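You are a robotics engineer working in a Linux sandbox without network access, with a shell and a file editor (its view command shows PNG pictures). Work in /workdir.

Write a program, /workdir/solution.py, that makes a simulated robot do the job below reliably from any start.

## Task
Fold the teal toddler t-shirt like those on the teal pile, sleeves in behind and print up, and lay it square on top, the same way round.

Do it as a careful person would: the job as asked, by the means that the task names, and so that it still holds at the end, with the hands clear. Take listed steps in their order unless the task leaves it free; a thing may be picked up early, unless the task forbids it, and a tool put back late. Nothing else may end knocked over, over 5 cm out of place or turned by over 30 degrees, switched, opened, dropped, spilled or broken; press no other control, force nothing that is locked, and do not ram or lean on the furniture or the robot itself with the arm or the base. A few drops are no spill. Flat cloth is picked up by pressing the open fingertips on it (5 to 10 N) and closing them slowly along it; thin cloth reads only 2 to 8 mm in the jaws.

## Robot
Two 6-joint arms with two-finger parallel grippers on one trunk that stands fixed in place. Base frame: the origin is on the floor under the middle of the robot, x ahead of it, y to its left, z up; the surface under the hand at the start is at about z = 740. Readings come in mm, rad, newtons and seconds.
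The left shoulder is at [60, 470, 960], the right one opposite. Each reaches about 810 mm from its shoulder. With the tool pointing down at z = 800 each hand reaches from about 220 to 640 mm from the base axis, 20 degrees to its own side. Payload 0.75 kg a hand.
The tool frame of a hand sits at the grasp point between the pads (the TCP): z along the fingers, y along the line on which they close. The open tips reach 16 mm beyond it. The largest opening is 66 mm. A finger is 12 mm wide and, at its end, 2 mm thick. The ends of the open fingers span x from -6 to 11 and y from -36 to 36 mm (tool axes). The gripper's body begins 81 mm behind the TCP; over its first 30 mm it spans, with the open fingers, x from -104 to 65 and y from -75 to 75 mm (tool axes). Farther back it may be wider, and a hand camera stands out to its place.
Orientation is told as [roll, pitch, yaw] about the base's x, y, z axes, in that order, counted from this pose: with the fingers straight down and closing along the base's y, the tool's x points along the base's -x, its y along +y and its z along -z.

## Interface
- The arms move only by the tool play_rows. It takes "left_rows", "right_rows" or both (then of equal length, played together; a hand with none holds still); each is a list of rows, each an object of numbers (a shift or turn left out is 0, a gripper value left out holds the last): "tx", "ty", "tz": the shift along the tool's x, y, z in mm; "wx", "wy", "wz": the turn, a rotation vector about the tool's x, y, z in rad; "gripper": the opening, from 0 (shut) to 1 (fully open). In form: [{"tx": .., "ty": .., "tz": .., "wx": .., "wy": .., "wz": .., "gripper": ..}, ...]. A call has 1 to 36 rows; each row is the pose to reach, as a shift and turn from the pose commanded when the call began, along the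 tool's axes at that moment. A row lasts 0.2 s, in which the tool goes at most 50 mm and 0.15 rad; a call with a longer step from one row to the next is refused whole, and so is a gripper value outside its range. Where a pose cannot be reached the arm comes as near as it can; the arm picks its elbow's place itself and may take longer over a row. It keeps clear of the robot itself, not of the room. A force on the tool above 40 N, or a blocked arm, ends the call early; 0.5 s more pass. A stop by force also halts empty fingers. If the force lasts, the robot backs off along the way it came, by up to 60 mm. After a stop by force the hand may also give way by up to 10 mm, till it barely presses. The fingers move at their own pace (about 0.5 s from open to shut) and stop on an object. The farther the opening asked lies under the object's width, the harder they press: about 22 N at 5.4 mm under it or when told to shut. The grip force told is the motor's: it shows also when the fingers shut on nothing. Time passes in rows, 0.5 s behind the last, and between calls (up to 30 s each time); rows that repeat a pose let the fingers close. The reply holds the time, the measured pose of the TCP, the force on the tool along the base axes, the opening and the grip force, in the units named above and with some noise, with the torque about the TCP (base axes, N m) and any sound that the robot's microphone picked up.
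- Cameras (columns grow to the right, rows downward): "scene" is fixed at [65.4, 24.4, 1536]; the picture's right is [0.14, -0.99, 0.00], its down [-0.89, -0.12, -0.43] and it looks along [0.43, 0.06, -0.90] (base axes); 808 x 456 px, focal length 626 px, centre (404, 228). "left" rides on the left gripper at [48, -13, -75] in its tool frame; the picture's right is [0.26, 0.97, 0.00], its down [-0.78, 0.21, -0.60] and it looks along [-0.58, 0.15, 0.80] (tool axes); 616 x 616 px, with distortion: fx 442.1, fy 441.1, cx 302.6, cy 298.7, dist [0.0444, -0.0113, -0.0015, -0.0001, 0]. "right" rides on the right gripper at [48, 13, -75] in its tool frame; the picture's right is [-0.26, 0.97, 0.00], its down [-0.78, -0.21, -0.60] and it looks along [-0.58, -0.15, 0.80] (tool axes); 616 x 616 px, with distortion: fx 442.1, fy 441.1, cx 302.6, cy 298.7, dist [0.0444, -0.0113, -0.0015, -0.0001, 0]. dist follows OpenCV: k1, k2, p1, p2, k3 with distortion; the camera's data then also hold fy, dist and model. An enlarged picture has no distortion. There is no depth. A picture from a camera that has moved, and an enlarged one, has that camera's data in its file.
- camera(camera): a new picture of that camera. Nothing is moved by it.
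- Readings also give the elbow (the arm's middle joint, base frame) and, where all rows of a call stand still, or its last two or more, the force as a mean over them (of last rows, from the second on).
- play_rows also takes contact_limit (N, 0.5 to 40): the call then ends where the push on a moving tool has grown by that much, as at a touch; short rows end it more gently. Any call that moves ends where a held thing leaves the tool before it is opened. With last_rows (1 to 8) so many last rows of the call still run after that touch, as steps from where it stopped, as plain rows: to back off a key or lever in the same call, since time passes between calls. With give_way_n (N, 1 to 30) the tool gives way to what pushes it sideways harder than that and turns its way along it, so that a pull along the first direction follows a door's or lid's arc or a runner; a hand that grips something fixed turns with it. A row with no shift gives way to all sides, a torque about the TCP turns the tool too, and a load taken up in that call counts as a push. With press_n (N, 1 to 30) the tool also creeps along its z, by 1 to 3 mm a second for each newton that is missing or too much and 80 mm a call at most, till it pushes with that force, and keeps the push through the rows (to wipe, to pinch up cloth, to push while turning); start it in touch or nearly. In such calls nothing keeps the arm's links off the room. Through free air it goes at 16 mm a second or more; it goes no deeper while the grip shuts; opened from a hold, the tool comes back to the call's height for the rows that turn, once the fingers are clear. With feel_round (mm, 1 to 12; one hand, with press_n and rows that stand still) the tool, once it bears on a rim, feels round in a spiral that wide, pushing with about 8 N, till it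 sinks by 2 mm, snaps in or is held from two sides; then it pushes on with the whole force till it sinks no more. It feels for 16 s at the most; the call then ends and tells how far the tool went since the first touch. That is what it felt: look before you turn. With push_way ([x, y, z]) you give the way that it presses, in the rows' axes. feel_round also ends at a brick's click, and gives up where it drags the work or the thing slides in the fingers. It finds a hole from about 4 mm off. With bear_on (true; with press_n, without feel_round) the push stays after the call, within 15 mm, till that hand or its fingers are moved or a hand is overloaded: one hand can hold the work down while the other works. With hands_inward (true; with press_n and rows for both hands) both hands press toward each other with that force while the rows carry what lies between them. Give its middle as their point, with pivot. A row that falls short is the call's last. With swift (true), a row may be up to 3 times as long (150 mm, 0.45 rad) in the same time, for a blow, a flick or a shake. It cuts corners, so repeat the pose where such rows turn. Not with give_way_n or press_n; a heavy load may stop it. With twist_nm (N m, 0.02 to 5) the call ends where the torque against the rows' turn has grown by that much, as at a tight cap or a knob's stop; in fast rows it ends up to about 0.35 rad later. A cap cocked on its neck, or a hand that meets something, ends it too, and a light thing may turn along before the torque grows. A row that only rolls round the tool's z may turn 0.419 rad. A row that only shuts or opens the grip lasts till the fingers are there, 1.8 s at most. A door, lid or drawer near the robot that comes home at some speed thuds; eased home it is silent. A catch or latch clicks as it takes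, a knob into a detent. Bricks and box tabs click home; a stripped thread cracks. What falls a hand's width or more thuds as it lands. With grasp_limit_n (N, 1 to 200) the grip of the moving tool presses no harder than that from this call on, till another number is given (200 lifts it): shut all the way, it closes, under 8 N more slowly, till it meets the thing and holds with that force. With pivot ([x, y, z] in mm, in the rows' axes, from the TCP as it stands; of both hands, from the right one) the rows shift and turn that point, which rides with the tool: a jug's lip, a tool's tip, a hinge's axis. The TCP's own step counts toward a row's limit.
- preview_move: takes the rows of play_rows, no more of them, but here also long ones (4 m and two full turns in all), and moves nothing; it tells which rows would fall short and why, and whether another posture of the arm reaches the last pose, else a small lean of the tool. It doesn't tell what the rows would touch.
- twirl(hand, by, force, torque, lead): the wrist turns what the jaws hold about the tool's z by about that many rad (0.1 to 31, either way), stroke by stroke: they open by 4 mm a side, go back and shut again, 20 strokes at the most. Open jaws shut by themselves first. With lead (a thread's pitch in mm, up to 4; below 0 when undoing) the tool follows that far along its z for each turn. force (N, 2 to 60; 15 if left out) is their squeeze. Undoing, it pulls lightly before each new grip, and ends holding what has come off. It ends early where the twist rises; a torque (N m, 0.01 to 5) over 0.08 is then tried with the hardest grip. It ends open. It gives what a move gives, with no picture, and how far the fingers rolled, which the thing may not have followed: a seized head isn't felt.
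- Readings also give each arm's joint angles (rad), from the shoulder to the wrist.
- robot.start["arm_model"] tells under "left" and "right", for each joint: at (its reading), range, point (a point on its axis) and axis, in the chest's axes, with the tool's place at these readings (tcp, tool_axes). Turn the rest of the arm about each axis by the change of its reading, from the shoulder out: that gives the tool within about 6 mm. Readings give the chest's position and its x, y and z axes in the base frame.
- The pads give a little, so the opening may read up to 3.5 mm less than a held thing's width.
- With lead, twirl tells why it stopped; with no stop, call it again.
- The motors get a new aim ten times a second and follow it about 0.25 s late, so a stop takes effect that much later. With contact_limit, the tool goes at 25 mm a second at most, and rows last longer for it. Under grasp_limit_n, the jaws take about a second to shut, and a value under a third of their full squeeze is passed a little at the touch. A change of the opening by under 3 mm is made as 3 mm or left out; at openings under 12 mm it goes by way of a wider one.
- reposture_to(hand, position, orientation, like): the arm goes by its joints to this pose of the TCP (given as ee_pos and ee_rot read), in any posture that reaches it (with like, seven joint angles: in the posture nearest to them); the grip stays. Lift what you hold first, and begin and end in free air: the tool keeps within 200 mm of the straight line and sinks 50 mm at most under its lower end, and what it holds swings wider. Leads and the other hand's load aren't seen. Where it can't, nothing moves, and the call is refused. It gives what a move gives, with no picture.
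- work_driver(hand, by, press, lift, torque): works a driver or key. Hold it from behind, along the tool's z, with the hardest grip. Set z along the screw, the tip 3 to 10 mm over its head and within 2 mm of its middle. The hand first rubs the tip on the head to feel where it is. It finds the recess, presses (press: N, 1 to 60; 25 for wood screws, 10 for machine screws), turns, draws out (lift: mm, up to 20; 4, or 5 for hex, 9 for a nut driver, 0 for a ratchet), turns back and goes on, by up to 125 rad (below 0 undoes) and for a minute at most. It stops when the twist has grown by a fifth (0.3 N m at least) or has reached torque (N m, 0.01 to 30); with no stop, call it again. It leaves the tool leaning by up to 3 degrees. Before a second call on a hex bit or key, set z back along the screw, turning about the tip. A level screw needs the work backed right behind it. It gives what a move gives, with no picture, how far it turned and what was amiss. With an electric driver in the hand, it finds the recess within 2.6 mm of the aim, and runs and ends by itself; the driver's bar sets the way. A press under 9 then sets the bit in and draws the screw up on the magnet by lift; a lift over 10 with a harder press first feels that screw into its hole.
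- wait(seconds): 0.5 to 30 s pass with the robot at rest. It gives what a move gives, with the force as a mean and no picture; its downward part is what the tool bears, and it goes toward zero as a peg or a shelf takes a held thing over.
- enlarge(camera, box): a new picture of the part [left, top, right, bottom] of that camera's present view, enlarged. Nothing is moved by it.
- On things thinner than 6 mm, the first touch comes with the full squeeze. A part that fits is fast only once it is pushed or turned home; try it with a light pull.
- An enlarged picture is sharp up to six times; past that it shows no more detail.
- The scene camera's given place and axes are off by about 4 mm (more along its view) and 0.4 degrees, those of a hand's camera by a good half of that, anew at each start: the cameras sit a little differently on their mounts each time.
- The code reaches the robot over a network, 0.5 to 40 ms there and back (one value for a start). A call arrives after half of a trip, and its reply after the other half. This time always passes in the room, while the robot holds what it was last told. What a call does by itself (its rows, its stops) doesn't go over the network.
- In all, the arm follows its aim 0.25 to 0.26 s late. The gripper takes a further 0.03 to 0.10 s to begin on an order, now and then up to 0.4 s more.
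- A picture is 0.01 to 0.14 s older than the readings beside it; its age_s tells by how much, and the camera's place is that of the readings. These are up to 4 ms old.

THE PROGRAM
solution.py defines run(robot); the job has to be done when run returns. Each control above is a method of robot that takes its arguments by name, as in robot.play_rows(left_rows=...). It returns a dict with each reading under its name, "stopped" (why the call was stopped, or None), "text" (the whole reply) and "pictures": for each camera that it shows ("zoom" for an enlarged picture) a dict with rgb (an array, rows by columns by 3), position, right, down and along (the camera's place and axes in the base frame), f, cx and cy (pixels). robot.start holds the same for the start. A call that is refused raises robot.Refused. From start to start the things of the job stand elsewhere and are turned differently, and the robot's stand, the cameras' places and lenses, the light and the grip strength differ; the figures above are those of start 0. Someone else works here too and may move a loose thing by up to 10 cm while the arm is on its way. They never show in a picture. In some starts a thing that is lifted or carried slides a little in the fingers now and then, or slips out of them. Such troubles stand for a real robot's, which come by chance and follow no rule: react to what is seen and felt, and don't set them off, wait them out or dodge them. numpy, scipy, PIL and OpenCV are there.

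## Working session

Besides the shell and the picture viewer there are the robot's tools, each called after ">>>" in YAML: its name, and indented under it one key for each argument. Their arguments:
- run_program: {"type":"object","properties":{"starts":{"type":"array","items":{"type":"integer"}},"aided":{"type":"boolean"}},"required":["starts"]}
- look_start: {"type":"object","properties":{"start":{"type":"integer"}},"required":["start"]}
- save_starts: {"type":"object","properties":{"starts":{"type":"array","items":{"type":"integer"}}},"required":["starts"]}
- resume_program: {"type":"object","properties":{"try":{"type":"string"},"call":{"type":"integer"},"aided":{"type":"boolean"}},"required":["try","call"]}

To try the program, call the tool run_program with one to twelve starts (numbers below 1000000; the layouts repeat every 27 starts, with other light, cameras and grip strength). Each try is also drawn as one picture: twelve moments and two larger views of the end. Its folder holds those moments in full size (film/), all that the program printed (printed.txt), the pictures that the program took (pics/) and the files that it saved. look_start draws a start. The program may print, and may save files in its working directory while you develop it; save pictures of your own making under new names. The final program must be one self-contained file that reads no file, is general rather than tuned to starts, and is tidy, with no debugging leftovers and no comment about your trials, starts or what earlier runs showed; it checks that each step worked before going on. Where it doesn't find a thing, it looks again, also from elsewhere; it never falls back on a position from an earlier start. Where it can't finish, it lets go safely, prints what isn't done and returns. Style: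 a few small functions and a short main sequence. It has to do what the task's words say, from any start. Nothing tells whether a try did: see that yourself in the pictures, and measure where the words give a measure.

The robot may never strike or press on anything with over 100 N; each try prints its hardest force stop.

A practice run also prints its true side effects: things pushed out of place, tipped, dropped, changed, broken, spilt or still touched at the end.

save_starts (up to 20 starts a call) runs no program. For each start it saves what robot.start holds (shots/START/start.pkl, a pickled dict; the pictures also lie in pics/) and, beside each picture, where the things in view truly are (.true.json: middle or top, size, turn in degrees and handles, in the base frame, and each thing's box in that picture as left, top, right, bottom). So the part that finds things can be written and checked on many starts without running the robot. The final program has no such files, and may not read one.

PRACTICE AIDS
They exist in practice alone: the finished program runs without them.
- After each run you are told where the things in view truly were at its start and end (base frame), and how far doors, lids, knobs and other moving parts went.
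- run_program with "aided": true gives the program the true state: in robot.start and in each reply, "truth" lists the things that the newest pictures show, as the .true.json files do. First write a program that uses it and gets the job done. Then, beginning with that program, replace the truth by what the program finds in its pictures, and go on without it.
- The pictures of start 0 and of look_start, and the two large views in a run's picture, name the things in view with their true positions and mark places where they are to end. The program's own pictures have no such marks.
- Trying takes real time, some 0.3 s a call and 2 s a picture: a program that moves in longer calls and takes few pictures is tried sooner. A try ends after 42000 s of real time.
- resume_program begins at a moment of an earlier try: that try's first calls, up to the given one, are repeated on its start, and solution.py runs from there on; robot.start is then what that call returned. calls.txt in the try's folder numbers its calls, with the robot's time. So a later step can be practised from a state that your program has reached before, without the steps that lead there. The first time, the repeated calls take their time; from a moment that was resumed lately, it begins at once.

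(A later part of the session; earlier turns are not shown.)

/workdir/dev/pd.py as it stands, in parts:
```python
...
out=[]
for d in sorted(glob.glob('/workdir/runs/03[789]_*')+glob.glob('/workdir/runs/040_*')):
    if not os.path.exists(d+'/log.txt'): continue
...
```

```bash
cd /workdir; grep -h "TROUBLE\|Error" runs/043*/log.txt | cut -c1-160; sed -i "s#glob.glob('/workdir/runs/03\[789\]_\*')+glob.glob('/workdir/runs/040_\*')#glob.glob('/workdir/runs/'+__import__('sys').argv[1]+'_*')#" dev/pd.py; python3 dev/pd.py 043; python3 dev/fin.py '043*' check_square | paste - - | cut -c1-14,44-200; python3 dev/g.py 043 all '*lay_on_pile.see*:-1,*check_square*,*put_back.spot*:-1' 9 210 170
```

```text
TROUBLE lay_on_pile.release stopped in row 4 (left hand): the arm was blocked (arm near the robot's body); the commanded pose is now the measured one
TROUBLE fold_in_half.release stopped in row 4 (left hand): the arm was blocked (arm near the robot's body); the commanded pose is now the measured one
43 t19 fetch r 19 est-true [-10   2   0]  true [ 441 -446  -17] -> [335 -48  14]  miss [ -3 -10   5]
43 t19 put_ba l 9 est-true [ -3 -11  -3]  true [322 -51  24] -> [ 370 -185   21]  miss [ 8 15  0]
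43 t19 put_ba r 14 est-true [-14  -9  -1]  true [ 378 -170   21] -> [ 431 -444  -16]  miss [1 2 2]
43 t20 fetch r 22 est-true [  4 -17   6]  true [ 522 -495   31] -> [336 -52  15]  miss [38  1 -3]
43 t20 put_ba l 9 est-true [1 5 0]  true [368 -48  11] -> [ 396 -179   15]  miss [ 9 10  2]
43 t20 put_ba r 17 est-true [ 12 -19   2]  true [ 405 -169   17] -> [ 526 -512   36]  miss [-14   0  -9]
43 t24 fetch r 18 est-true [-6  8 -1]  true [ 369 -407  -24] -> [331 -24   5]  miss [2 4 5]
43 t24 put_ba l 10 est-true [-3 -3  2]  true [333 -20  10] -> [ 364 -182    6]  miss [6 7 1]
43 t24 put_ba r 12 est-true [-11  -7  -5]  true [ 370 -175    7] -> [ 362 -400  -24]  miss [ 1 -1  2]
43 381 fetch r 23 est-true [  1 -24   5]  true [ 339 -513   27] -> [331 -15   1]  miss [34 -7 -1]
43 381 put_ba l 10 est-true [-1  2  2]  true [357 -13  -1] -> [ 348 -178   -9]  miss [ 8 -4  1]
43 381 put_ba r 17 est-true [  2 -10   0]  true [ 356 -182   -8] -> [ 341 -537   30]  miss [-6 -9 -9]
43 381 put_ba r 6 est-true [  0 -25   6]  true [ 335 -546   21] -> [ 331 -540   35]  miss [-3  2 -5]
43 389 fetch r 17 est-true [-8 -4 -2]  true [ 451 -383   -9] -> [336 -52  15]  miss [-3 -8  7]
43 389 put_ba l 9 est-true [10 -7  2]  true [324 -54  25] -> [ 393 -180   20]  miss [-7 -5 -3]
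43 389 put_ba r 12 est-true [-11  -4  -4]  true [ 386 -185   17] -> [ 442 -387   -9]  miss [ 6 13  3]
43 t41 centre r 6 est-true [-4 -7  3]  true [ 396 -317  -26] -> [ 383 -346  -23]  miss [-4 -6 -5]
43 t41 fetch r 16 est-true [-7 -7  2]  true [ 379 -352  -28] -> [332 -31   7]  miss [ 1 -1 -1]
43 t41 put_ba l 10 est-true [-23  -3   6]  true [333 -32   6] -> [ 360 -190   16]  miss [19  8 -3]
43 t41 put_ba r 9 est-true [-11 -11   4]  true [ 379 -182   13] -> [ 392 -324  -22]  miss [-2 -5 -4]
43 t42 fetch r 18 est-true [-11   6   0]  true [ 344 -394  -14] -> [331 -13   0]  miss [9 1 5]
43 t42 put_ba l 10 est-true [-12   0   2]  true [340 -12   5] -> [ 345 -173    0]  miss [ 8  1 -1]
43 t42 put_ba r 12 est-true [-21 -12   0]  true [ 353 -172   -1] -> [ 333 -388  -13]  miss [31  4  6]
43 t43 centre r 7 est-true [ 11 -18   0]  true [ 359 -249   21] -> [ 398 -337   21]  miss [-10   1  -5]
43 t43 fetch r 16 est-true [  7 -24   0]  true [ 388 -336   16] -> [334 -41  11]  miss [ 2 -6  2]
43 t43 put_ba l 10 est-true [-9  5 -3]  true [328 -44  14] -> [ 350 -192   16]  miss [ 9 18 -2]
43 t43 put_ba r 8 est-true [ -8 -10  -4]  true [ 359 -174   14] -> [ 369 -268   21]  miss [ 7 -3 -4]
43 t44 fetch r 21 est-true [ 0 -4  0]  true [ 358 -469   24] -> [331 -21   3]  miss [ 8 -3  3]
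43 t44 put_ba l 10 est-true [ 8 -9  0]  true [332 -16   8] -> [ 352 -183   -3]  miss [0 6 1]
43 t44 put_ba r 15 est-true [-6  2 -1]  true [ 352 -177   -2] -> [ 358 -473   24]  miss [19  7 -2]
43 t45 fetch r 18 est-true [ 0 -6  1]  true [ 388 -395  -22] -> [333 -35   9]  miss [-3 -5  1]
43 t45 put_ba l 10 est-true [-2 -1 -4]  true [324 -33  14] -> [ 359 -189   13]  miss [10 10  2]
43 t45 put_ba r 12 est-true [ -5 -14  -4]  true [ 369 -179   15] -> [ 388 -401  -20]  miss [-12  -4  -3]
43 t46 fetch r 19 est-true [-8  1 -1]  true [ 441 -446  -17] -> [335 -49  14]  miss [14 -5 -4]
43 t46 put_ba l 9 est-true [ -3 -13  -1]  true [339 -44  14] -> [ 373 -185   19]  miss [10 16  0]
43 t46 put_ba r 14 est-true [ -9 -22  -2]  true [ 383 -169   19] -> [ 433 -445  -16]  miss [3 4 2]
43 t51 fetch r 18 est-true [-6  6  0]  true [ 369 -407  -24] -> [331 -24   5]  miss [2 5 5]
43 t51 put_ba l 10 est-true [ 0 -2 -3]  true [326 -10  14] -> [ 360 -177    7]  miss [6 6 2]
43 t51 put_ba r 13 est-true [-15  -2  -6]  true [ 366 -171    9] -> [ 362 -401  -23]  miss [ 9 -5  1]
043_start19	  pile [322.0, -51.0, 770.0] 24 | 175x168 yaw  -2 far -16 near  -8 L  -2 R  -3 top 811 neck [87. -6.]
043_start20	  pile [368.0, -48.0, 770.0] 11 | 171x189 yaw   3 far -25 near  -4 L  -9 R  10 top 809 neck [87.  1.]
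043_start24	  pile [327.0, -11.0, 770.0] 14 | 182x161 yaw  -3 far -11 near  -6 L -15 R   1 top 811 neck [ 81. -17.]
043_start41	  pile [333.0, -32.0, 750.0] 6 | 177x181 yaw   7 far -31 near   8 L   7 R  -4 top 809 neck [79. 16.]
043_start42	  pile [332.0, -2.0, 770.0] 8 | 173x170 yaw  -0 far -19 near  -8 L -13 R   7 top 813 neck [90. -8.]
043_start43	  pile [328.0, -44.0, 770.0] 14 | 173x189 yaw  -4 far -30 near   3 L   9 R  -4 top 809 neck [81.  0.]
043_start44	  pile [332.0, -16.0, 770.0] 8 | 177x176 yaw  -0 far -14 near  -8 L  -8 R   8 top 810 neck [ 86. -14.]
043_start45	  pile [324.0, -33.0, 770.0] 14 | 180x178 yaw  -4 far -18 near  -1 L -10 R   9 top 810 neck [ 79. -15.]
043_start46	  pile [339.0, -44.0, 770.0] 14 | 179x168 yaw  -4 far -18 near  -3 L  -8 R   5 top 809 neck [83.  1.]
043_start51	  pile [326.0, -10.0, 770.0] 14 | 182x174 yaw  -5 far -15 near  -3 L  -1 R  -3 top 812 neck [ 77. -12.]
043_start381	  pile [357.0, -13.0, 770.0] -1 | 181x182 yaw   1 far -11 near  -7 L  -4 R   6 top 811 neck [86. -0.]
043_start389	  pile [324.0, -54.0, 770.0] 25 | 168x187 yaw  -0 far -21 near -10 L   4 R  -3 top 813 neck [ 88. -10.]
```

View /workdir/m.png

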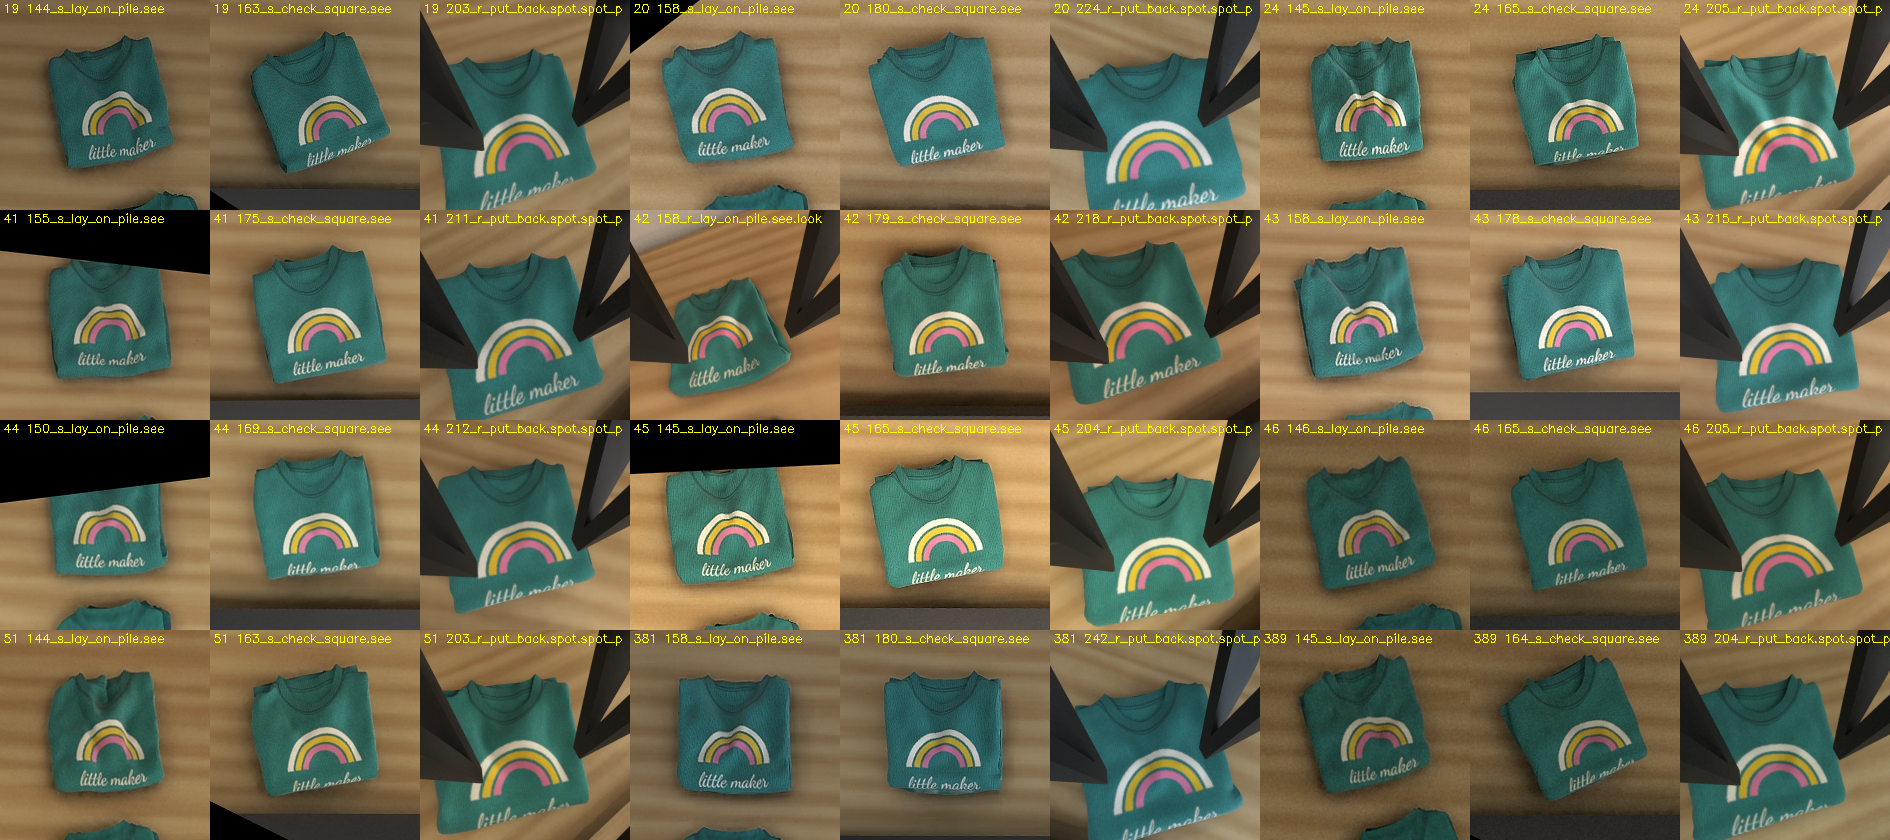

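```bash
cd /workdir; for f in $(grep -l "arm was blocked" runs/03[6-9]*/log.txt runs/04*/log.txt); do echo $f; grep -B3 -A3 "TROUBLE.*blocked" $f | cut -c1-260; done; echo; grep -h "fold_in_half.release " runs/04[03]*/log.txt | cut -c1-150 | awk '{print $5,$6,$7, "|", $0}' | cut -c1-170 | sort | head -30
```

```text
runs/038_start279/log.txt
   top [42. -6.]
#186 t=274.1 lay_on_pile.carry.carry L [221   3 799] e=[6 1 0] F=[  5 -10   2] g=5.4/16 R [ 253 -133  799] e=[ 2 -2 -6] F=[ 7  9 -5] g=7.2/15  
#187 snap c=[[381.0, 0.0, 790.0], [392.0, -69.0, 790.0]] n=[406.0, -45.0, 783.0]
TROUBLE lay_on_pile.release stopped in row 4 (left hand): the arm was blocked (arm near the robot's body); the commanded pose is now the measured one
#188 t=275.6 lay_on_pile.release L [193   3 864] e=[ 22   3 -68] F=[-5  8  0] g=23.2/0 R [ 227 -143  864] e=[ 20   5 -69] F=[-7 -7  3] g=25.2/0 stopped in row 4 (left hand): the arm was blocked (arm near the robot's body); the commanded pose is now the measure
#189 t=277.5 lay_on_pile.release.let_go L [215   6 890] e=[  1   4 -16] F=[ 0  2 -7] g=30.4/0 R [ 247 -138  890] e=[ -1  -2 -16] F=[ 1  1 -7] g=30.2/0  
#192 pic scene check_square.see teal t:[306.0, -50.0, 792.0],None c=[[381.0, 0.0, 790.0], [392.0, -69.0, 790.0]] n=[405.0, -44.0, 783.0]
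runs/040_start354/log.txt
#86 snap c=[[230.0, -27.0, 753.0], [234.0, 44.0, 754.0]] n=[384.0, 13.0, 836.0]
#87 t=130.3 fold_in_half.carry.carry L [225  76 762] e=[ 2 -3  8] F=[ 2 -3  5] g=3.1/33 R [213 -57 762] e=[6 2 4] F=[3 3 4] g=2.8/22  
#88 snap c=[[221.0, -29.0, 749.0], [229.0, 50.0, 753.0]] n=[242.0, 23.0, 771.0]
TROUBLE fold_in_half.release stopped in row 5 (right hand): the arm was blocked (arm near the robot's body); the commanded pose is now the measured one
#89 t=131.9 fold_in_half.release L [204  95 827] e=[ 10 -10 -67] F=[-7  8  1] g=21.0/0 R [192 -75 827] e=[ 15   6 -72] F=[-5 -7  2] g=20.6/0 stopped in row 5 (right hand): the arm was blocked (arm near the robot's body); the commanded pose is now the measured 
#90 t=133.8 fold_in_half.release.let_go L [214  85 890] e=[ -3   4 -13] F=[-1  2 -6] g=30.1/0 R [207 -69 890] e=[  2   2 -11] F=[-2 -2 -6] g=29.7/0  
#93 pic scene turn_round.see teal t:[304.0, 5.0, 753.0],None c=[[218.0, -35.0, 751.0], [226.0, 49.0, 749.0]] n=[208.0, 8.0, 754.0] folded:[339.0, -520.0, 770.0],-61.0 folded:[339.0, -513.0, 750.0],-63.0
runs/043_start19/log.txt
   top [ 37. -10.]
#157 t=223.8 lay_on_pile.carry.carry L [223 -16 799] e=[ 4 -1  4] F=[ 3 -5  2] g=7.6/9 R [ 281 -147  799] e=[ 2  0 -4] F=[ 9  9 -3] g=7.6/9  
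#158 snap c=[[377.0, -5.0, 789.0], [407.0, -45.0, 790.0]] n=[406.0, -15.0, 786.0]
TROUBLE lay_on_pile.release stopped in row 4 (left hand): the arm was blocked (arm near the robot's body); the commanded pose is now the measured one
#159 t=225.4 lay_on_pile.release L [195 -22 864] e=[ 21   4 -63] F=[-2  2 -1] g=25.6/0 R [ 258 -162  864] e=[ 16   9 -67] F=[-8 -8  2] g=25.6/0 stopped in row 4 (left hand): the arm was blocked (arm near the robot's body); the commanded pose is now the measure
#160 t=227.4 lay_on_pile.release.let_go L [217 -18 890] e=[  0   3 -15] F=[ 0  1 -7] g=29.6/0 R [ 274 -154  890] e=[ -1  -3 -14] F=[ 0 -1 -8] g=29.6/0  
#163 pic scene check_square.see teal t:[311.0, -53.0, 793.0],None c=[[377.0, -6.0, 789.0], [407.0, -47.0, 790.0]] n=[404.0, -21.0, 788.0] folded:[322.0, -51.0, 770.0],-66.0
runs/043_start20/log.txt
#87 snap c=[[243.0, -37.0, 749.0], [242.0, 3.0, 752.0]] n=[398.0, -11.0, 842.0]
#88 t=130.7 fold_in_half.carry.carry L [211  49 762] e=[ 5 -3 10] F=[ 2 -2  4] g=3.0/30 R [223 -87 762] e=[5 1 6] F=[2 1 5] g=2.5/32  
#89 snap c=[[230.0, -39.0, 749.0], [231.0, 6.0, 750.0]] n=[274.0, -21.0, 790.0]
TROUBLE fold_in_half.release stopped in row 4 (left hand): the arm was blocked (arm near the robot's body); the commanded pose is now the measured one
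#90 t=132.2 fold_in_half.release L [190  67 827] e=[ 17 -14 -63] F=[-5  5  0] g=21.0/0 R [ 203 -107  827] e=[ 15  12 -67] F=[-5 -5  0] g=20.5/0 stopped in row 4 (left hand): the arm was blocked (arm near the robot's body); the commanded pose is now the measure
#91 t=134.2 fold_in_half.release.let_go L [207  53 890] e=[  0   2 -14] F=[-1 -2 -7] g=30.0/0 R [218 -95 890] e=[ -1  -1 -10] F=[ 1  0 -7] g=30.5/0  
#94 pic scene turn_round.see teal t:[301.0, -17.0, 754.0],None c=[[228.0, -42.0, 749.0], [230.0, 6.0, 748.0]] n=[205.0, -34.0, 743.0] folded:[522.0, -499.0, 770.0],-56.0 folded:[522.0, -495.0, 750.0],-59.0

[190 67 827] | #90 t=132.2 fold_in_half.release L [190  67 827] e=[ 17 -14 -63] F=[-5  5  0] g=21.0/0 R [ 203 -107  827] e=[ 15  12 -67] F=[-5 -5  0] g=20.5/0 stoppe
[200 62 827] | #88 t=124.2 fold_in_half.release L [200  62 827] e=[ 0  3 -9] F=[ 1 -2 -6] g=21.1/0 R [ 219 -107  827] e=[ -3  -4 -10] F=[ 0 -2 -7] g=20.9/0  
[204 95 827] | #89 t=131.9 fold_in_half.release L [204  95 827] e=[ 10 -10 -67] F=[-7  8  1] g=21.0/0 R [192 -75 827] e=[ 15   6 -72] F=[-5 -7  2] g=20.6/0 stopped i
[215 61 827] | #89 t=122.9 fold_in_half.release L [215  61 827] e=[ -2   4 -14] F=[ 0  1 -8] g=20.5/0 R [ 246 -111  827] e=[ -2  -3 -11] F=[ 1  1 -7] g=21.2/0  
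[220 86 827] | #86 t=121.5 fold_in_half.release L [220  86 827] e=[  0   5 -11] F=[-1  2 -7] g=21.2/0 R [219 -91 827] e=[  1  -5 -14] F=[-1 -2 -7] g=21.2/0  
[222 82 827] | #88 t=128.2 fold_in_half.release L [222  82 827] e=[ -1   5 -13] F=[-1  0 -8] g=21.3/0 R [233 -87 827] e=[ -1  -4 -11] F=[ 0 -1 -6] g=21.8/0  
[223 67 827] | #88 t=129.5 fold_in_half.release L [223  67 827] e=[ -1   4 -10] F=[-1  2 -8] g=21.4/0 R [240 -91 827] e=[ -1  -6 -13] F=[-2 -1 -7] g=20.8/0  
[223 68 827] | #88 t=126.6 fold_in_half.release L [223  68 827] e=[ -1   5 -10] F=[ 0  1 -8] g=21.0/0 R [230 -96 827] e=[ -1  -5 -10] F=[-1 -2 -8] g=21.0/0  
[224 73 827] | #87 t=128.9 fold_in_half.release L [224  73 827] e=[  0   3 -12] F=[-1  1 -7] g=21.3/0 R [ 238 -103  827] e=[ -1  -3 -10] F=[-1 -1 -6] g=21.0/0  
[227 84 827] | #88 t=124.0 fold_in_half.release L [227  84 827] e=[ -1   2 -12] F=[ 0  1 -8] g=21.1/0 R [240 -99 827] e=[ -1  -5 -13] F=[-2 -2 -7] g=20.1/0  
[231 76 827] | #87 t=121.7 fold_in_half.release L [231  76 827] e=[ -1   4 -14] F=[ 0  1 -8] g=21.1/0 R [244 -87 827] e=[  0  -4 -10] F=[ 2  3 -8] g=21.1/0  
[231 81 827] | #89 t=123.4 fold_in_half.release L [231  81 827] e=[-2  3 -9] F=[ 0 -1 -6] g=21.0/0 R [241 -95 827] e=[  0  -4 -11] F=[ 3  2 -7] g=21.0/0  
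[232 70 827] | #87 t=123.4 fold_in_half.release L [232  70 827] e=[  0   4 -12] F=[-1  0 -7] g=21.4/0 R [249 -97 827] e=[ -2  -4 -11] F=[ 1  1 -8] g=21.6/0  
[233 78 827] | #87 t=122.7 fold_in_half.release L [233  78 827] e=[  0   5 -13] F=[-1  1 -7] g=21.1/0 R [245 -92 827] e=[ -2  -3 -12] F=[-1 -1 -7] g=21.4/0  
[233 82 827] | #100 t=138.3 fold_in_half.release L [233  82 827] e=[ -1   8 -14] F=[-1  2 -8] g=21.4/0 R [219 -93 827] e=[  0  -3 -11] F=[-1  0 -8] g=20.9/0  
[233 86 827] | #86 t=123.6 fold_in_half.release L [233  86 827] e=[ -2   3 -12] F=[ 0  0 -7] g=21.0/0 R [246 -84 827] e=[ -1  -4 -12] F=[ 1 -1 -8] g=21.0/0  
[233 97 827] | #91 t=131.5 fold_in_half.release L [233  97 827] e=[  0   5 -13] F=[ 2  0 -7] g=21.4/0 R [211 -82 827] e=[-3 -4 -9] F=[ 0  0 -7] g=20.5/0  
[235 79 827] | #89 t=120.9 fold_in_half.release L [235  79 827] e=[  0   5 -12] F=[ 1  0 -7] g=21.4/0 R [239 -86 827] e=[ -1  -4 -12] F=[-1 -1 -7] g=21.2/0  
[236 76 827] | #94 t=131.4 fold_in_half.release L [236  76 827] e=[ -1   5 -14] F=[-2  2 -8] g=21.7/0 R [246 -80 827] e=[ -2  -4 -12] F=[ 0  0 -7] g=21.3/0  
[237 70 827] | #103 t=150.7 fold_in_half.release L [237  70 827] e=[  0   6 -16] F=[ 0  2 -7] g=21.5/0 R [241 -90 827] e=[ -2  -4 -10] F=[ 0  1 -7] g=21.0/0  
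[246 68 827] | #90 t=126.0 fold_in_half.release L [246  68 827] e=[  0   4 -12] F=[ 1  0 -7] g=21.4/0 R [263 -99 827] e=[ -2  -3 -12] F=[ 1  1 -7] g=21.1/0  
[255 69 827] | #86 t=121.1 fold_in_half.release L [255  69 827] e=[ -1   5 -12] F=[-1  1 -8] g=21.2/0 R [ 272 -100  827] e=[ -2  -2 -11] F=[ 0 -2 -6] g=21.4/0  
[255 83 827] | #86 t=116.8 fold_in_half.release L [255  83 827] e=[ -1   6 -13] F=[ 0  0 -8] g=20.9/0 R [ 257 -100  827] e=[ -2  -4 -11] F=[ 0  0 -7] g=21.7/0  
[262 97 827] | #99 t=147.1 fold_in_half.release L [262  97 827] e=[  0   4 -13] F=[ 0  0 -7] g=21.2/0 R [259 -79 827] e=[ -2  -3 -11] F=[ 2  0 -7] g=21.2/0  
row 4 (left | TROUBLE fold_in_half.release stopped in row 4 (left hand): the arm was blocked (arm near the robot's body); the commanded pose is now the measured one
row 5 (right | TROUBLE fold_in_half.release stopped in row 5 (right hand): the arm was blocked (arm near the robot's body); the commanded pose is now the measured on
```

```bash
cd /workdir && grep -n "def release" -A45 src/main.py
```

```text
545:def release(arms, grasp, frame):
546-    """Open the fingers and draw them off the end that they held, toward the robot."""
547-    def path(hand):
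548-        clear = arms.aim[hand].tip + 28 * frame.axis(SIDE[hand] * (180 - max(grasp.splay, 10)))
549-        return [Way(opening=arms.felt(hand).opening + 18), Way(clear, step=13), Way(clear + 65 * UP)]
550-
551-    with suppress(Trouble):
552-        arms.move({hand: path(hand) for hand in SIDE})
553-    arms.let_go()
554-
555-
556-def slide(arms, found, goal, spots):
557-    """Press the cloth at one spot for each hand (u, v and the hand's yaw) and take it along the table."""
558-    def way(hand, share, height=None, step=45):
559-        (u, v, yaw), frame = spots[hand], found.frame.toward(goal, share)
560-        offset = height * UP if height else SPREAD * frame.axis(yaw) - 0.85 * give_of(hand, frame.at(u, v)) * UP
561-        return Way(frame.at(u, v) + offset, downward(frame.yaw + yaw, 19), 50, step)
562-
563-    travel = max(np.linalg.norm(way(hand, 1).tip - way(hand, 0).tip) for hand in spots)
564-    shares = np.linspace(0, 1, int(travel / 15 + abs(wrap(goal.yaw - found.frame.yaw)) / 15) + 2)[1:]
565-    arms.move({hand: [way(hand, 0, 90), way(hand, 0, 35, 30)] for hand in spots})
566-    check_unmoved(arms, found)
567-    arms.move({hand: [way(hand, 0, 8, 14), way(hand, 0, step=12), Way()] for hand in spots})
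568-    arms.move({hand: [way(hand, share) for share in shares] + [way(hand, 1, 20, 15), way(hand, 1, 90)]
569-               for hand in spots})
570-    arms.park()
571-
572-
573-def bring(arms, shape, expected, goal, grip):
574-    """Slide the shirt to the goal, pressing it at grip (u, v) or as near to that as each hand reaches."""
575-    def spot(hand, side):
576-        u, v, ends = grip[0], side * grip[1], (found.frame, goal)
577-        while u > shape.outline[0, 0] + 30 and max(reach_of(hand, end.at(u, v)) for end in ends) > 655:
578-            u -= 10
579-        return u, v, side * 70
580-
581-    for leeway in 12, 22, 26, 30:
582-        found = see(arms, shape, expected, size_of(shape) / 2 + 10, 40)
583-        if found.frame.close_to(goal, leeway, leeway / 3.5):
584-            return found.frame
585-        slide(arms, found, goal, {hand: spot(hand, side) for hand, side in SIDE.items()})
586-        expected = goal
587-    raise Trouble(f"the {shape.name} does not go where it is drawn")
588-
589-
590-# ---------------------------------------------------------------- moving the pile
```

```bash
cd /workdir && sed -n 1,460p src/main.py
```

```text
"""Fold the teal t-shirt and lay it square on the teal pile.

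The shirt lies on its front. Each side is folded in by its hem corner and its
sleeve, the shoulders are laid on the hem, and the bundle is turned round on the
table. It takes two hands to carry and only one reaches the pile, so the pile is
slid over, the shirt is drawn onto it, and the pile is slid back.

Lengths are in mm and angles in degrees. On a garment, u points from the hem to
the collar and v to the left of that.
"""
from collections import namedtuple
from contextlib import suppress

import cv2
import numpy as np
from scipy.optimize import least_squares
from scipy.spatial.transform import Rotation

TABLE = 740.0
UP = np.array([0.0, 0.0, 1.0])
SIDE = {"left": 1, "right": -1}


class Trouble(Exception):
    """A step did not go as it should."""


# ---------------------------------------------------------------- geometry

def heading(yaw):
    return np.array([np.cos(np.radians(yaw)), np.sin(np.radians(yaw)), 0.0])


def bearing(direction):
    return np.degrees(np.arctan2(direction[1], direction[0]))


def wrap(angle):
    return (angle + 180) % 360 - 180


def blend(a, b, share):
    return a + share * (b - a)


class Frame:
    """A place and a direction on the table."""

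    def __init__(self, place, yaw):
        self.place, self.yaw = np.array(place[:2], float), float(yaw)

    def axis(self, angle=0):
        return heading(self.yaw + angle)

    def at(self, u, v, height=0):
        return np.append(self.place, TABLE + height) + u * self.axis() + v * self.axis(90)

    def moved(self, u, v, turn=0):
        return Frame(self.at(u, v), wrap(self.yaw + turn))

    def local(self, points):
        return (np.asarray(points)[..., :2] - self.place) @ np.array([self.axis(), self.axis(90)])[:, :2].T

    def toward(self, other, share):
        return Frame(blend(self.place, other.place, share), self.yaw + share * wrap(other.yaw - self.yaw))

    def close_to(self, other, distance, angle):
        return np.linalg.norm(self.place - other.place) < distance and abs(wrap(self.yaw - other.yaw)) < angle


# ---------------------------------------------------------------- shapes

Shape = namedtuple("Shape", "name outline heights stretch printed", defaults=(False,))
Found = namedtuple("Found", "shape frame scale agreement rim")
Rim = namedtuple("Rim", "points normals")

PILE_HEIGHT = 41
HEM, NECK = -287, 98
OPEN_SIDE = [(HEM, 150), (-54, 150), (-70, 188), (10, 238), (21, 229), (68, 142)]
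CORNER_IN = [(HEM + 6, 76), (-140, 97), (-72, 117), (-84, 153), (-22, 216), (-10, 214), (54, 139)]
SIDE_IN = [(HEM + 6, 76), (-190, 90), (88, 89)]
COLLAR = [(101, 62), (112, 50), (102, 32), (NECK, 12)]


def garment(left, right):
    return np.array(left + COLLAR + [(u, -v) for u, v in reversed(right + COLLAR)], float)


def rectangle(u, v, corner):
    quarter = np.array([(u - corner, v), (u, v - corner)], float)
    return np.vstack([quarter, quarter[::-1] * (1, -1), -quarter, quarter[::-1] * (-1, 1)])


def middle_of(shape, frame):
    return frame.at(*(shape.outline.max(0) + shape.outline.min(0)) / 2)


def size_of(shape):
    return np.ptp(shape.outline, axis=0).max()


FLAT = Shape("open shirt", garment(OPEN_SIDE, OPEN_SIDE), (2, 3), (0.01, 0.01))
NARROWING = [Shape("half-folded shirt", garment(*sides), (2, 4), (0.01, 0.01))
             for sides in [(CORNER_IN, OPEN_SIDE), (SIDE_IN, OPEN_SIDE), (SIDE_IN, CORNER_IN)]]
STRIP = Shape("shirt with both sleeves in", garment(SIDE_IN, SIDE_IN), (3, 6), (0.03, 0.08))
BUNDLE = Shape("folded shirt", garment(*[[(-92, 90), SIDE_IN[-1]]] * 2), (4, 12), (0.08, 0.08), printed=True)
PILE = Shape("pile", rectangle(93, 86, 10), (8, 34), (0.03, 0.03), printed=True)
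FULL_PILE = Shape("pile with the shirt on it", rectangle(99, 92, 8), (8, 48), (0.05, 0.05), printed=True)


# ---------------------------------------------------------------- seeing

def project(picture, points):
    offset = points - picture["position"]
    depth = np.maximum(offset @ picture["along"], 1e-3)
    x, y = offset @ picture["right"] / depth, offset @ picture["down"] / depth
    k1, k2, p1, p2, k3 = picture.get("dist", np.zeros(5))
    r = np.minimum(x * x + y * y, 2.5)
    radial = 1 + k1 * r + k2 * r ** 2 + k3 * r ** 3
    x, y = x * radial + 2 * p1 * x * y + p2 * (r + 2 * x * x), y * radial + p1 * (r + 2 * y * y) + 2 * p2 * x * y
    return picture["cx"] + picture["f"] * x, picture["cy"] + picture.get("fy", picture["f"]) * y


class Plan:
    """A picture laid flat around a place: where it shows cloth, bare table and anything light."""

    def __init__(self, picture, place, radius, heights, step):
        self.camera, self.heights, self.step = np.array(picture["position"]), heights, step
        span = np.arange(-radius, radius + step, step)
        self.grid = np.stack(np.meshgrid(place[0] + span, place[1] + span, TABLE + np.mean(heights),
                                         indexing="ij"), -1)[:, :, 0]
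        column, row = (np.clip(c - 0.5, -9, 9999).astype(np.float32) for c in project(picture, self.grid))
        smooth = cv2.GaussianBlur(picture["rgb"].astype(np.float32), (0, 0), 1.0)
        red, green, blue = cv2.remap(smooth, column, row, cv2.INTER_LINEAR).transpose(2, 0, 1)
        teal = self.sift((green - red) / (green + red + 8) > 0.10, cv2.MORPH_OPEN, 3)
        blobs = cv2.findContours(self.sift(teal, cv2.MORPH_CLOSE, 6), cv2.RETR_EXTERNAL, cv2.CHAIN_APPROX_NONE)[0]
        self.cloth = cv2.drawContours(np.zeros(teal.shape, np.uint8), blobs, -1, 1, -1) > 0
        self.light = (teal == 0) & (red > (np.median(green[teal > 0]) if teal.any() else 255))
        wood = ((red - blue) / (red + blue + 8) > 0.13) & (red > 0.4 * np.percentile(smooth[..., 0], 90))
        self.bare = self.sift(wood & (self.sift(self.cloth, cv2.MORPH_CLOSE, 30) == 0), cv2.MORPH_OPEN, 3) > 0

    def sift(self, mask, operation, size):
        width = int(size / self.step / 2 + 0.5) * 2 + 1
        return cv2.morphologyEx(mask.astype(np.uint8), operation, np.ones((width, width), np.uint8))

    def rim(self):
        """Where cloth borders on bare table. The camera sees the foot of near edges and the top of far ones."""
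        cloth = self.cloth.astype(np.uint8)
        cells = np.argwhere(cloth > cv2.erode(cloth, cv2.getStructuringElement(cv2.MORPH_CROSS, (3, 3))))
        slope = np.stack(np.gradient(cv2.GaussianBlur(cloth.astype(np.float32), (0, 0), 3 / self.step)), -1)
        normals = -slope[tuple(cells.T)]
        normals /= np.linalg.norm(normals, axis=1, keepdims=True) + 1e-9
        beyond = np.rint(cells + normals * np.array([5, 10])[:, None, None] / self.step).astype(int)
        real = self.bare[tuple(np.clip(beyond, 0, len(cloth) - 1).T)].any(1)
        points, normals = self.grid[tuple(cells[real].T)], normals[real]
        near = ((points - self.camera)[:, :2] * normals).sum(1) < 0
        return Rim(self.raised(points, np.where(near, *self.heights)) + normals * self.step / 2, normals)

    def raised(self, points, height):
        """Where things that show at these points of the plan are, if they lie at this height."""
        rays = points - self.camera
        return (self.camera + rays * ((TABLE + height - self.camera[2]) / rays[:, 2])[:, None])[:, :2]

    def motif(self, frame):
        """The (u, v) of the print on a folded shirt that lies in this frame."""
        points = frame.local(self.raised(self.grid[self.light], self.heights[1] + 8))
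        return points[(abs(points) < 65).all(1)]

    def right_way_round(self, shape, frame):
        """Of the four ways in which a square shape fits, the one that has the print away from the collar."""
        middle = Frame(middle_of(shape, frame), frame.yaw)
        motif = self.motif(middle)
        turn = 90 * round(bearing((8, 0) - motif.mean(0)) / 90) if len(motif) else 0
        return middle.moved(0, 0, turn).moved(*middle.local(frame.place))

    def search(self, outline, yaws, place, reach):
        """The frame in which the outline best parts cloth from table."""
        votes = (self.cloth.astype(np.float32) - self.bare)[::2, ::2]
        grid, step = self.grid[::2, ::2, :2], 2 * self.step
        allowed = np.linalg.norm(grid - place, axis=-1) < reach
        middle = (outline.max(0) + outline.min(0)) / 2
        half = int(np.linalg.norm(outline - middle, axis=1).max() / step) + 8
        best = None
        for yaw in yaws:
            corners = Frame((0, 0), -yaw).local(outline - middle)[:, ::-1] / step + half
            inside = cv2.fillPoly(np.zeros((2 * half + 1,) * 2, np.float32), [np.rint(corners).astype(np.int32)], 1)
            stencil = cv2.dilate(inside, np.ones((11, 11))) * -1 + inside * 2
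            score = np.where(allowed, cv2.filter2D(votes, -1, stencil, borderType=cv2.BORDER_CONSTANT), -np.inf)
            cell = np.unravel_index(score.argmax(), score.shape)
            if best is None or score[cell] > best[0]:
                best = score[cell], Frame(Frame(grid[cell], yaw).at(*-middle), yaw)
        return best[1]

    def match(self, frame, outline):
        """The shares of a band along the outline that are seen, and that show cloth within and table without."""
        cells = self.grid[::3, ::3].reshape(-1, 3)
        cloth, bare = self.cloth[::3, ::3].ravel(), self.bare[::3, ::3].ravel()
        outside = np.min([off_outline(frame.local(self.raised(cells, height)), outline) for height in self.heights], 0)
        band = (abs(outside) > 12) & (abs(outside) < 28)
        seen = band & (cloth | bare)
        return seen.sum() / band.sum(), (seen & (cloth == (outside < 0))).sum() / (seen.sum() + 1)


def off_outline(points, outline):
    """How far each point lies outside the outline."""
    sides = np.roll(outline, -1, 0) - outline
    offsets = points[:, None] - outline
    offsets -= np.clip((offsets * sides).sum(-1) / (sides * sides).sum(-1), 0, 1)[..., None] * sides
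    nearest = np.linalg.norm(offsets, axis=-1).argmin(1)
    offsets, sides = offsets[np.arange(len(points)), nearest], sides[nearest]
    return np.linalg.norm(offsets, axis=1) * np.sign(sides[:, 0] * offsets[:, 1] - sides[:, 1] * offsets[:, 0])


def fit(points, shape, rough):
    """The frame and the stretch with which the shape's outline runs through the points."""
    def cost(guess):
        misfit = off_outline(Frame(guess, guess[2]).local(points), shape.outline * guess[3:])
        return np.r_[np.arcsinh(misfit / 2), 4 * (guess[3:] - 1) / shape.stretch, (guess[:2] - rough.place) / 20]

    best = least_squares(cost, [*rough.place, rough.yaw, 1, 1], x_scale=[1, 1, 0.3, 0.005, 0.005]).x
    return Frame(best, best[2]), best[3:]


def find(picture, shape, expected, reach=130, turn=32):
    """The shape near where it is expected, or None."""
    middle = middle_of(shape, expected)[:2]
    plan = Plan(picture, middle, reach + 0.75 * size_of(shape), shape.heights, 2)
    rough = plan.search(shape.outline, expected.yaw + np.arange(-turn, turn + 1, 4), middle, reach)
    if shape.printed:
        rough = plan.right_way_round(shape, rough)
    rim = plan.rim()
    points = rim.points[abs(off_outline(rough.local(rim.points), shape.outline)) < 25]
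    if len(points) < 90:
        return None
    frame, scale = fit(points, shape, rough)
    seen, agreement = plan.match(frame, shape.outline * scale)
    if seen < 0.28 or agreement < (0.8 if shape.printed else 0.87) or shape.printed and len(plan.motif(frame)) < 150:
        return None
    if np.linalg.norm(middle_of(shape, frame)[:2] - middle) > reach + 20:
        return None
    return Found(shape, frame, scale, agreement, rim)


def edge_offset(rim, point, outward, half_span):
    """How far beyond the point the cloth's edge with this outward direction runs, or None if it isn't seen."""
    along, across = Frame(point, bearing(outward)).local(rim.points).T
    fits = (rim.normals @ outward[:2] > 0.75) & (abs(across) < half_span) & (abs(along) < 38)
    return np.median(along[fits]) if fits.sum() >= 6 else None


# ---------------------------------------------------------------- moving

Way = namedtuple("Way", "tip axes opening step", defaults=(None, None, None, 45))

SHOULDER = {hand: np.array([60.0, 470.0 * side, 960.0]) for hand, side in SIDE.items()}
STRAIGHT_DOWN = np.diag([-1.0, 1.0, -1.0])
TCP_TO_TIP, WRIST_TO_TIP = 16, 216
FULL_OPENING = 66
MOST_ROWS, MOST_TURN = 36, 0.14


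def lean(axes, toward, angle):
    """Lean the hand's body toward a level direction."""
    hinge = np.cross(UP, toward)
    return Rotation.from_rotvec(hinge / np.linalg.norm(hinge) * np.radians(angle)).as_matrix() @ axes


def downward(yaw, forward=0):
    """Fingers down and camera facing along yaw, with the body leaning that way."""
    return lean(Rotation.from_euler("z", yaw, degrees=True).as_matrix() @ STRAIGHT_DOWN, heading(yaw), forward)


def reach_of(hand, point):
    return np.linalg.norm((point - SHOULDER[hand])[:2])


def within_reach(hand, tip, axes):
    """The same axes, leaning toward the shoulder as far as the arm needs to get there."""
    for angle in np.arange(0, 50, 0.5):
        leaning = lean(axes, SHOULDER[hand] - tip, angle)
        wrist = tip - WRIST_TO_TIP * leaning[:, 2] - SHOULDER[hand]
        if np.hypot(np.hypot(*wrist[:2]) - 302, wrist[2] - 46) < 294 or np.hypot(*wrist[:2]) < 302:
            break
    return leaning


def between(a, b, share):
    turn = Rotation.from_matrix(a.axes.T @ b.axes).as_rotvec()
    return Way(blend(a.tip, b.tip, share), a.axes @ Rotation.from_rotvec(share * turn).as_matrix(),
               blend(a.opening, b.opening, share))


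def row_count(a, b):
    turn = Rotation.from_matrix(a.axes.T @ b.axes).magnitude()
    return int(np.ceil(max(np.linalg.norm(b.tip - a.tip) / b.step, turn / MOST_TURN, 1)))


def row(start, way):
    shift = (way.tip - start.tip - TCP_TO_TIP * (way.axes - start.axes)[:, 2]) @ start.axes
    turn = Rotation.from_matrix(start.axes.T @ way.axes).as_rotvec()
    numbers = [*shift, *turn, np.clip(way.opening / FULL_OPENING, 0, 1)]
    return dict(zip(["tx", "ty", "tz", "wx", "wy", "wz", "gripper"], map(float, numbers)))


class Arms:
    """Both arms, each steered by the middle of its fingertips."""

    def __init__(self, robot):
        self.robot, self.reading = robot, robot.start
        self.aim = {hand: self.felt(hand) for hand in SIDE}

    def felt(self, hand):
        axes = Rotation.from_euler("xyz", self.reading[hand + "_ee_rot"]).as_matrix() @ STRAIGHT_DOWN
        return Way(self.reading[hand + "_ee_pos"] + TCP_TO_TIP * axes[:, 2], axes, self.reading[hand + "_finger_gap"])

    def lag(self, hand):
        return self.aim[hand].tip - self.felt(hand).tip

    def height(self, hand):
        return self.felt(hand).tip[2] - TABLE

    def pressing(self, hand):
        return self.reading[hand + "_contact_force"][2]

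    def picture(self, camera):
        picture = self.robot.camera(camera=camera)["pictures"][camera]
        return {name: np.asarray(value) for name, value in picture.items()}

    def move(self, paths):
        """Take the hands through their waypoints in step. What a waypoint leaves out stays as it was."""
        here, plan = {hand: self.aim[hand] for hand in paths}, []
        for ways in zip(*paths.values()):
            there = {}
            for hand, way in zip(paths, ways):
                way = Way(*(old if new is None else new for old, new in zip(here[hand], way)))
                there[hand] = way._replace(axes=within_reach(hand, way.tip, way.axes))
            count = max(row_count(here[hand], there[hand]) for hand in paths)
            plan += [{hand: between(here[hand], there[hand], (k + 1) / count) for hand in paths} for k in range(count)]
            here = there
        for first in range(0, len(plan), MOST_ROWS):
            self.play(plan[first:first + MOST_ROWS])

    def play(self, plan):
        rows = {hand + "_rows": [row(self.aim[hand], ways[hand]) for ways in plan] for hand in plan[0]}
        try:
            self.reading = self.robot.play_rows(**rows)
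        except self.robot.Refused as refusal:
            raise Trouble(refusal) from None
        self.aim.update(plan[-1])
        if self.reading["stopped"] or "out of reach" in self.reading["text"]:
            self.aim.update({hand: self.felt(hand)._replace(opening=way.opening) for hand, way in plan[-1].items()})
            raise Trouble(self.reading["stopped"] or "a place is out of reach")

    def park(self, hands=SIDE):
        self.move({hand: [Way(np.array([340, 400 * SIDE[hand], 950]), downward(70 * SIDE[hand], 10), 40)]
                   for hand in hands})

    def let_go(self):
        """Set down whatever hangs from the hands, open them and take them out of the way."""
        def path(aim):
            x, y, z = aim.tip
            low = np.clip(z, TABLE + 12, TABLE + PILE_HEIGHT + 20 if aim.opening < 1 else np.inf)
            return [Way(np.array([x, y, low]), step=20), Way(opening=30), Way(),
                    Way(np.array([x, y, max(low, TABLE + 150)]))]

        for _ in range(3):
            with suppress(Trouble):
                self.move({hand: path(aim) for hand, aim in self.aim.items()})
                return self.park()


# ---------------------------------------------------------------- looking

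def look_down(arms, shape, expected, height):
    """A picture of the shape's place from the hand on its side."""
    spot = Frame(middle_of(shape, expected), (expected.yaw + 90) % 180 - 90)
    hand = "left" if spot.place[1] > 0 else "right"
    tip = spot.at(-30, 0, height)
    tip -= max(reach_of(hand, tip) - 600, 0) * heading(bearing(tip - SHOULDER[hand]))
    arms.move({hand: [Way(tip, downward(spot.yaw, 25), FULL_OPENING), Way()]})
    return arms.picture(hand)


def views(arms, shape, expected):
    """Pictures from above, then with the hands out of the way, then from a hand."""
    yield arms.picture("scene")
    arms.park()
    yield arms.picture("scene")
    picture = look_down(arms, shape, expected, 150 if shape.printed else 300)
    arms.park()
    yield picture


def see(arms, shape, expected, reach=130, turn=32, otherwise=None):
    """Find the shape, or the other one if that fits clearly better."""
    for picture in views(arms, shape, expected):
        found = find(picture, shape, expected, reach, turn)
        other = otherwise and find(picture, otherwise, expected, reach, turn)
        if other and (not found or other.agreement > found.agreement + 0.015):
            return other
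        if found:
            return found
    raise Trouble(f"the {shape.name} is not to be seen")


def in_front(frame):
    return frame.place[1] > -130


def spot_pile(arms, shape, expected=None):
    """The pile's frame, seen from above if it lies in front of the robot, or else closely by a hand."""
    def closely(frame):
        return find(look_down(arms, shape, frame, 150), shape, frame)

    found = expected and (in_front(expected) and find(arms.picture("scene"), shape, expected) or closely(expected))
    for place in (430, -400), (430, -540), (430, -260), (330, -400), (520, -400), (330, -60):
        if not found:
            found = find(look_down(arms, shape, Frame(place, 0), 290), shape, Frame(place, 0), 200, 48)
            found = found and (closely(found.frame) or found)
    if not found:
        raise Trouble(f"the {shape.name} is not to be seen")
    return found.frame


def check_unmoved(arms, found):
    shape, frame = found.shape, found.frame
    plan = Plan(arms.picture("scene"), middle_of(shape, frame), 0.75 * size_of(shape), shape.heights, 2)
    seen, agreement = plan.match(frame, shape.outline * found.scale)
    if seen > 0.35 and agreement < found.agreement - 0.15:
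        raise Trouble(f"the {shape.name} has been moved")


def print_top(picture, pile):
    """The (u, v) of the print's top on the full pile, or None if it is hidden."""
    points = Plan(picture, pile.place, 130, FULL_PILE.heights, 2).motif(pile)
    if len(points) < 400:
        return None
    top = np.percentile(points[:, 0], 98)
    return np.array([top, points[points[:, 0] > top - 25, 1].mean()])


# ---------------------------------------------------------------- handling cloth

Mark = namedtuple("Mark", "offset outward half_span")
Hold = namedtuple("Hold", "edge outward marks axes bite")
Grasp = namedtuple("Grasp", "middle offsets errors splay")
Stop = namedtuple("Stop", "middle height swing", defaults=(1,))

OVERHANG = 8
CREEP, TAUT, SPREAD = 18, 4, 6
LIGHT_PRESS = 10, 17


def check_held(arms, hands, least):
    if min(arms.felt(hand).opening for hand in hands) < least:
        raise Trouble("the cloth is not in the fingers")


def give_of(hand, point):
    """How far under the table to aim for a light press: the arm is softer the farther it reaches."""
```

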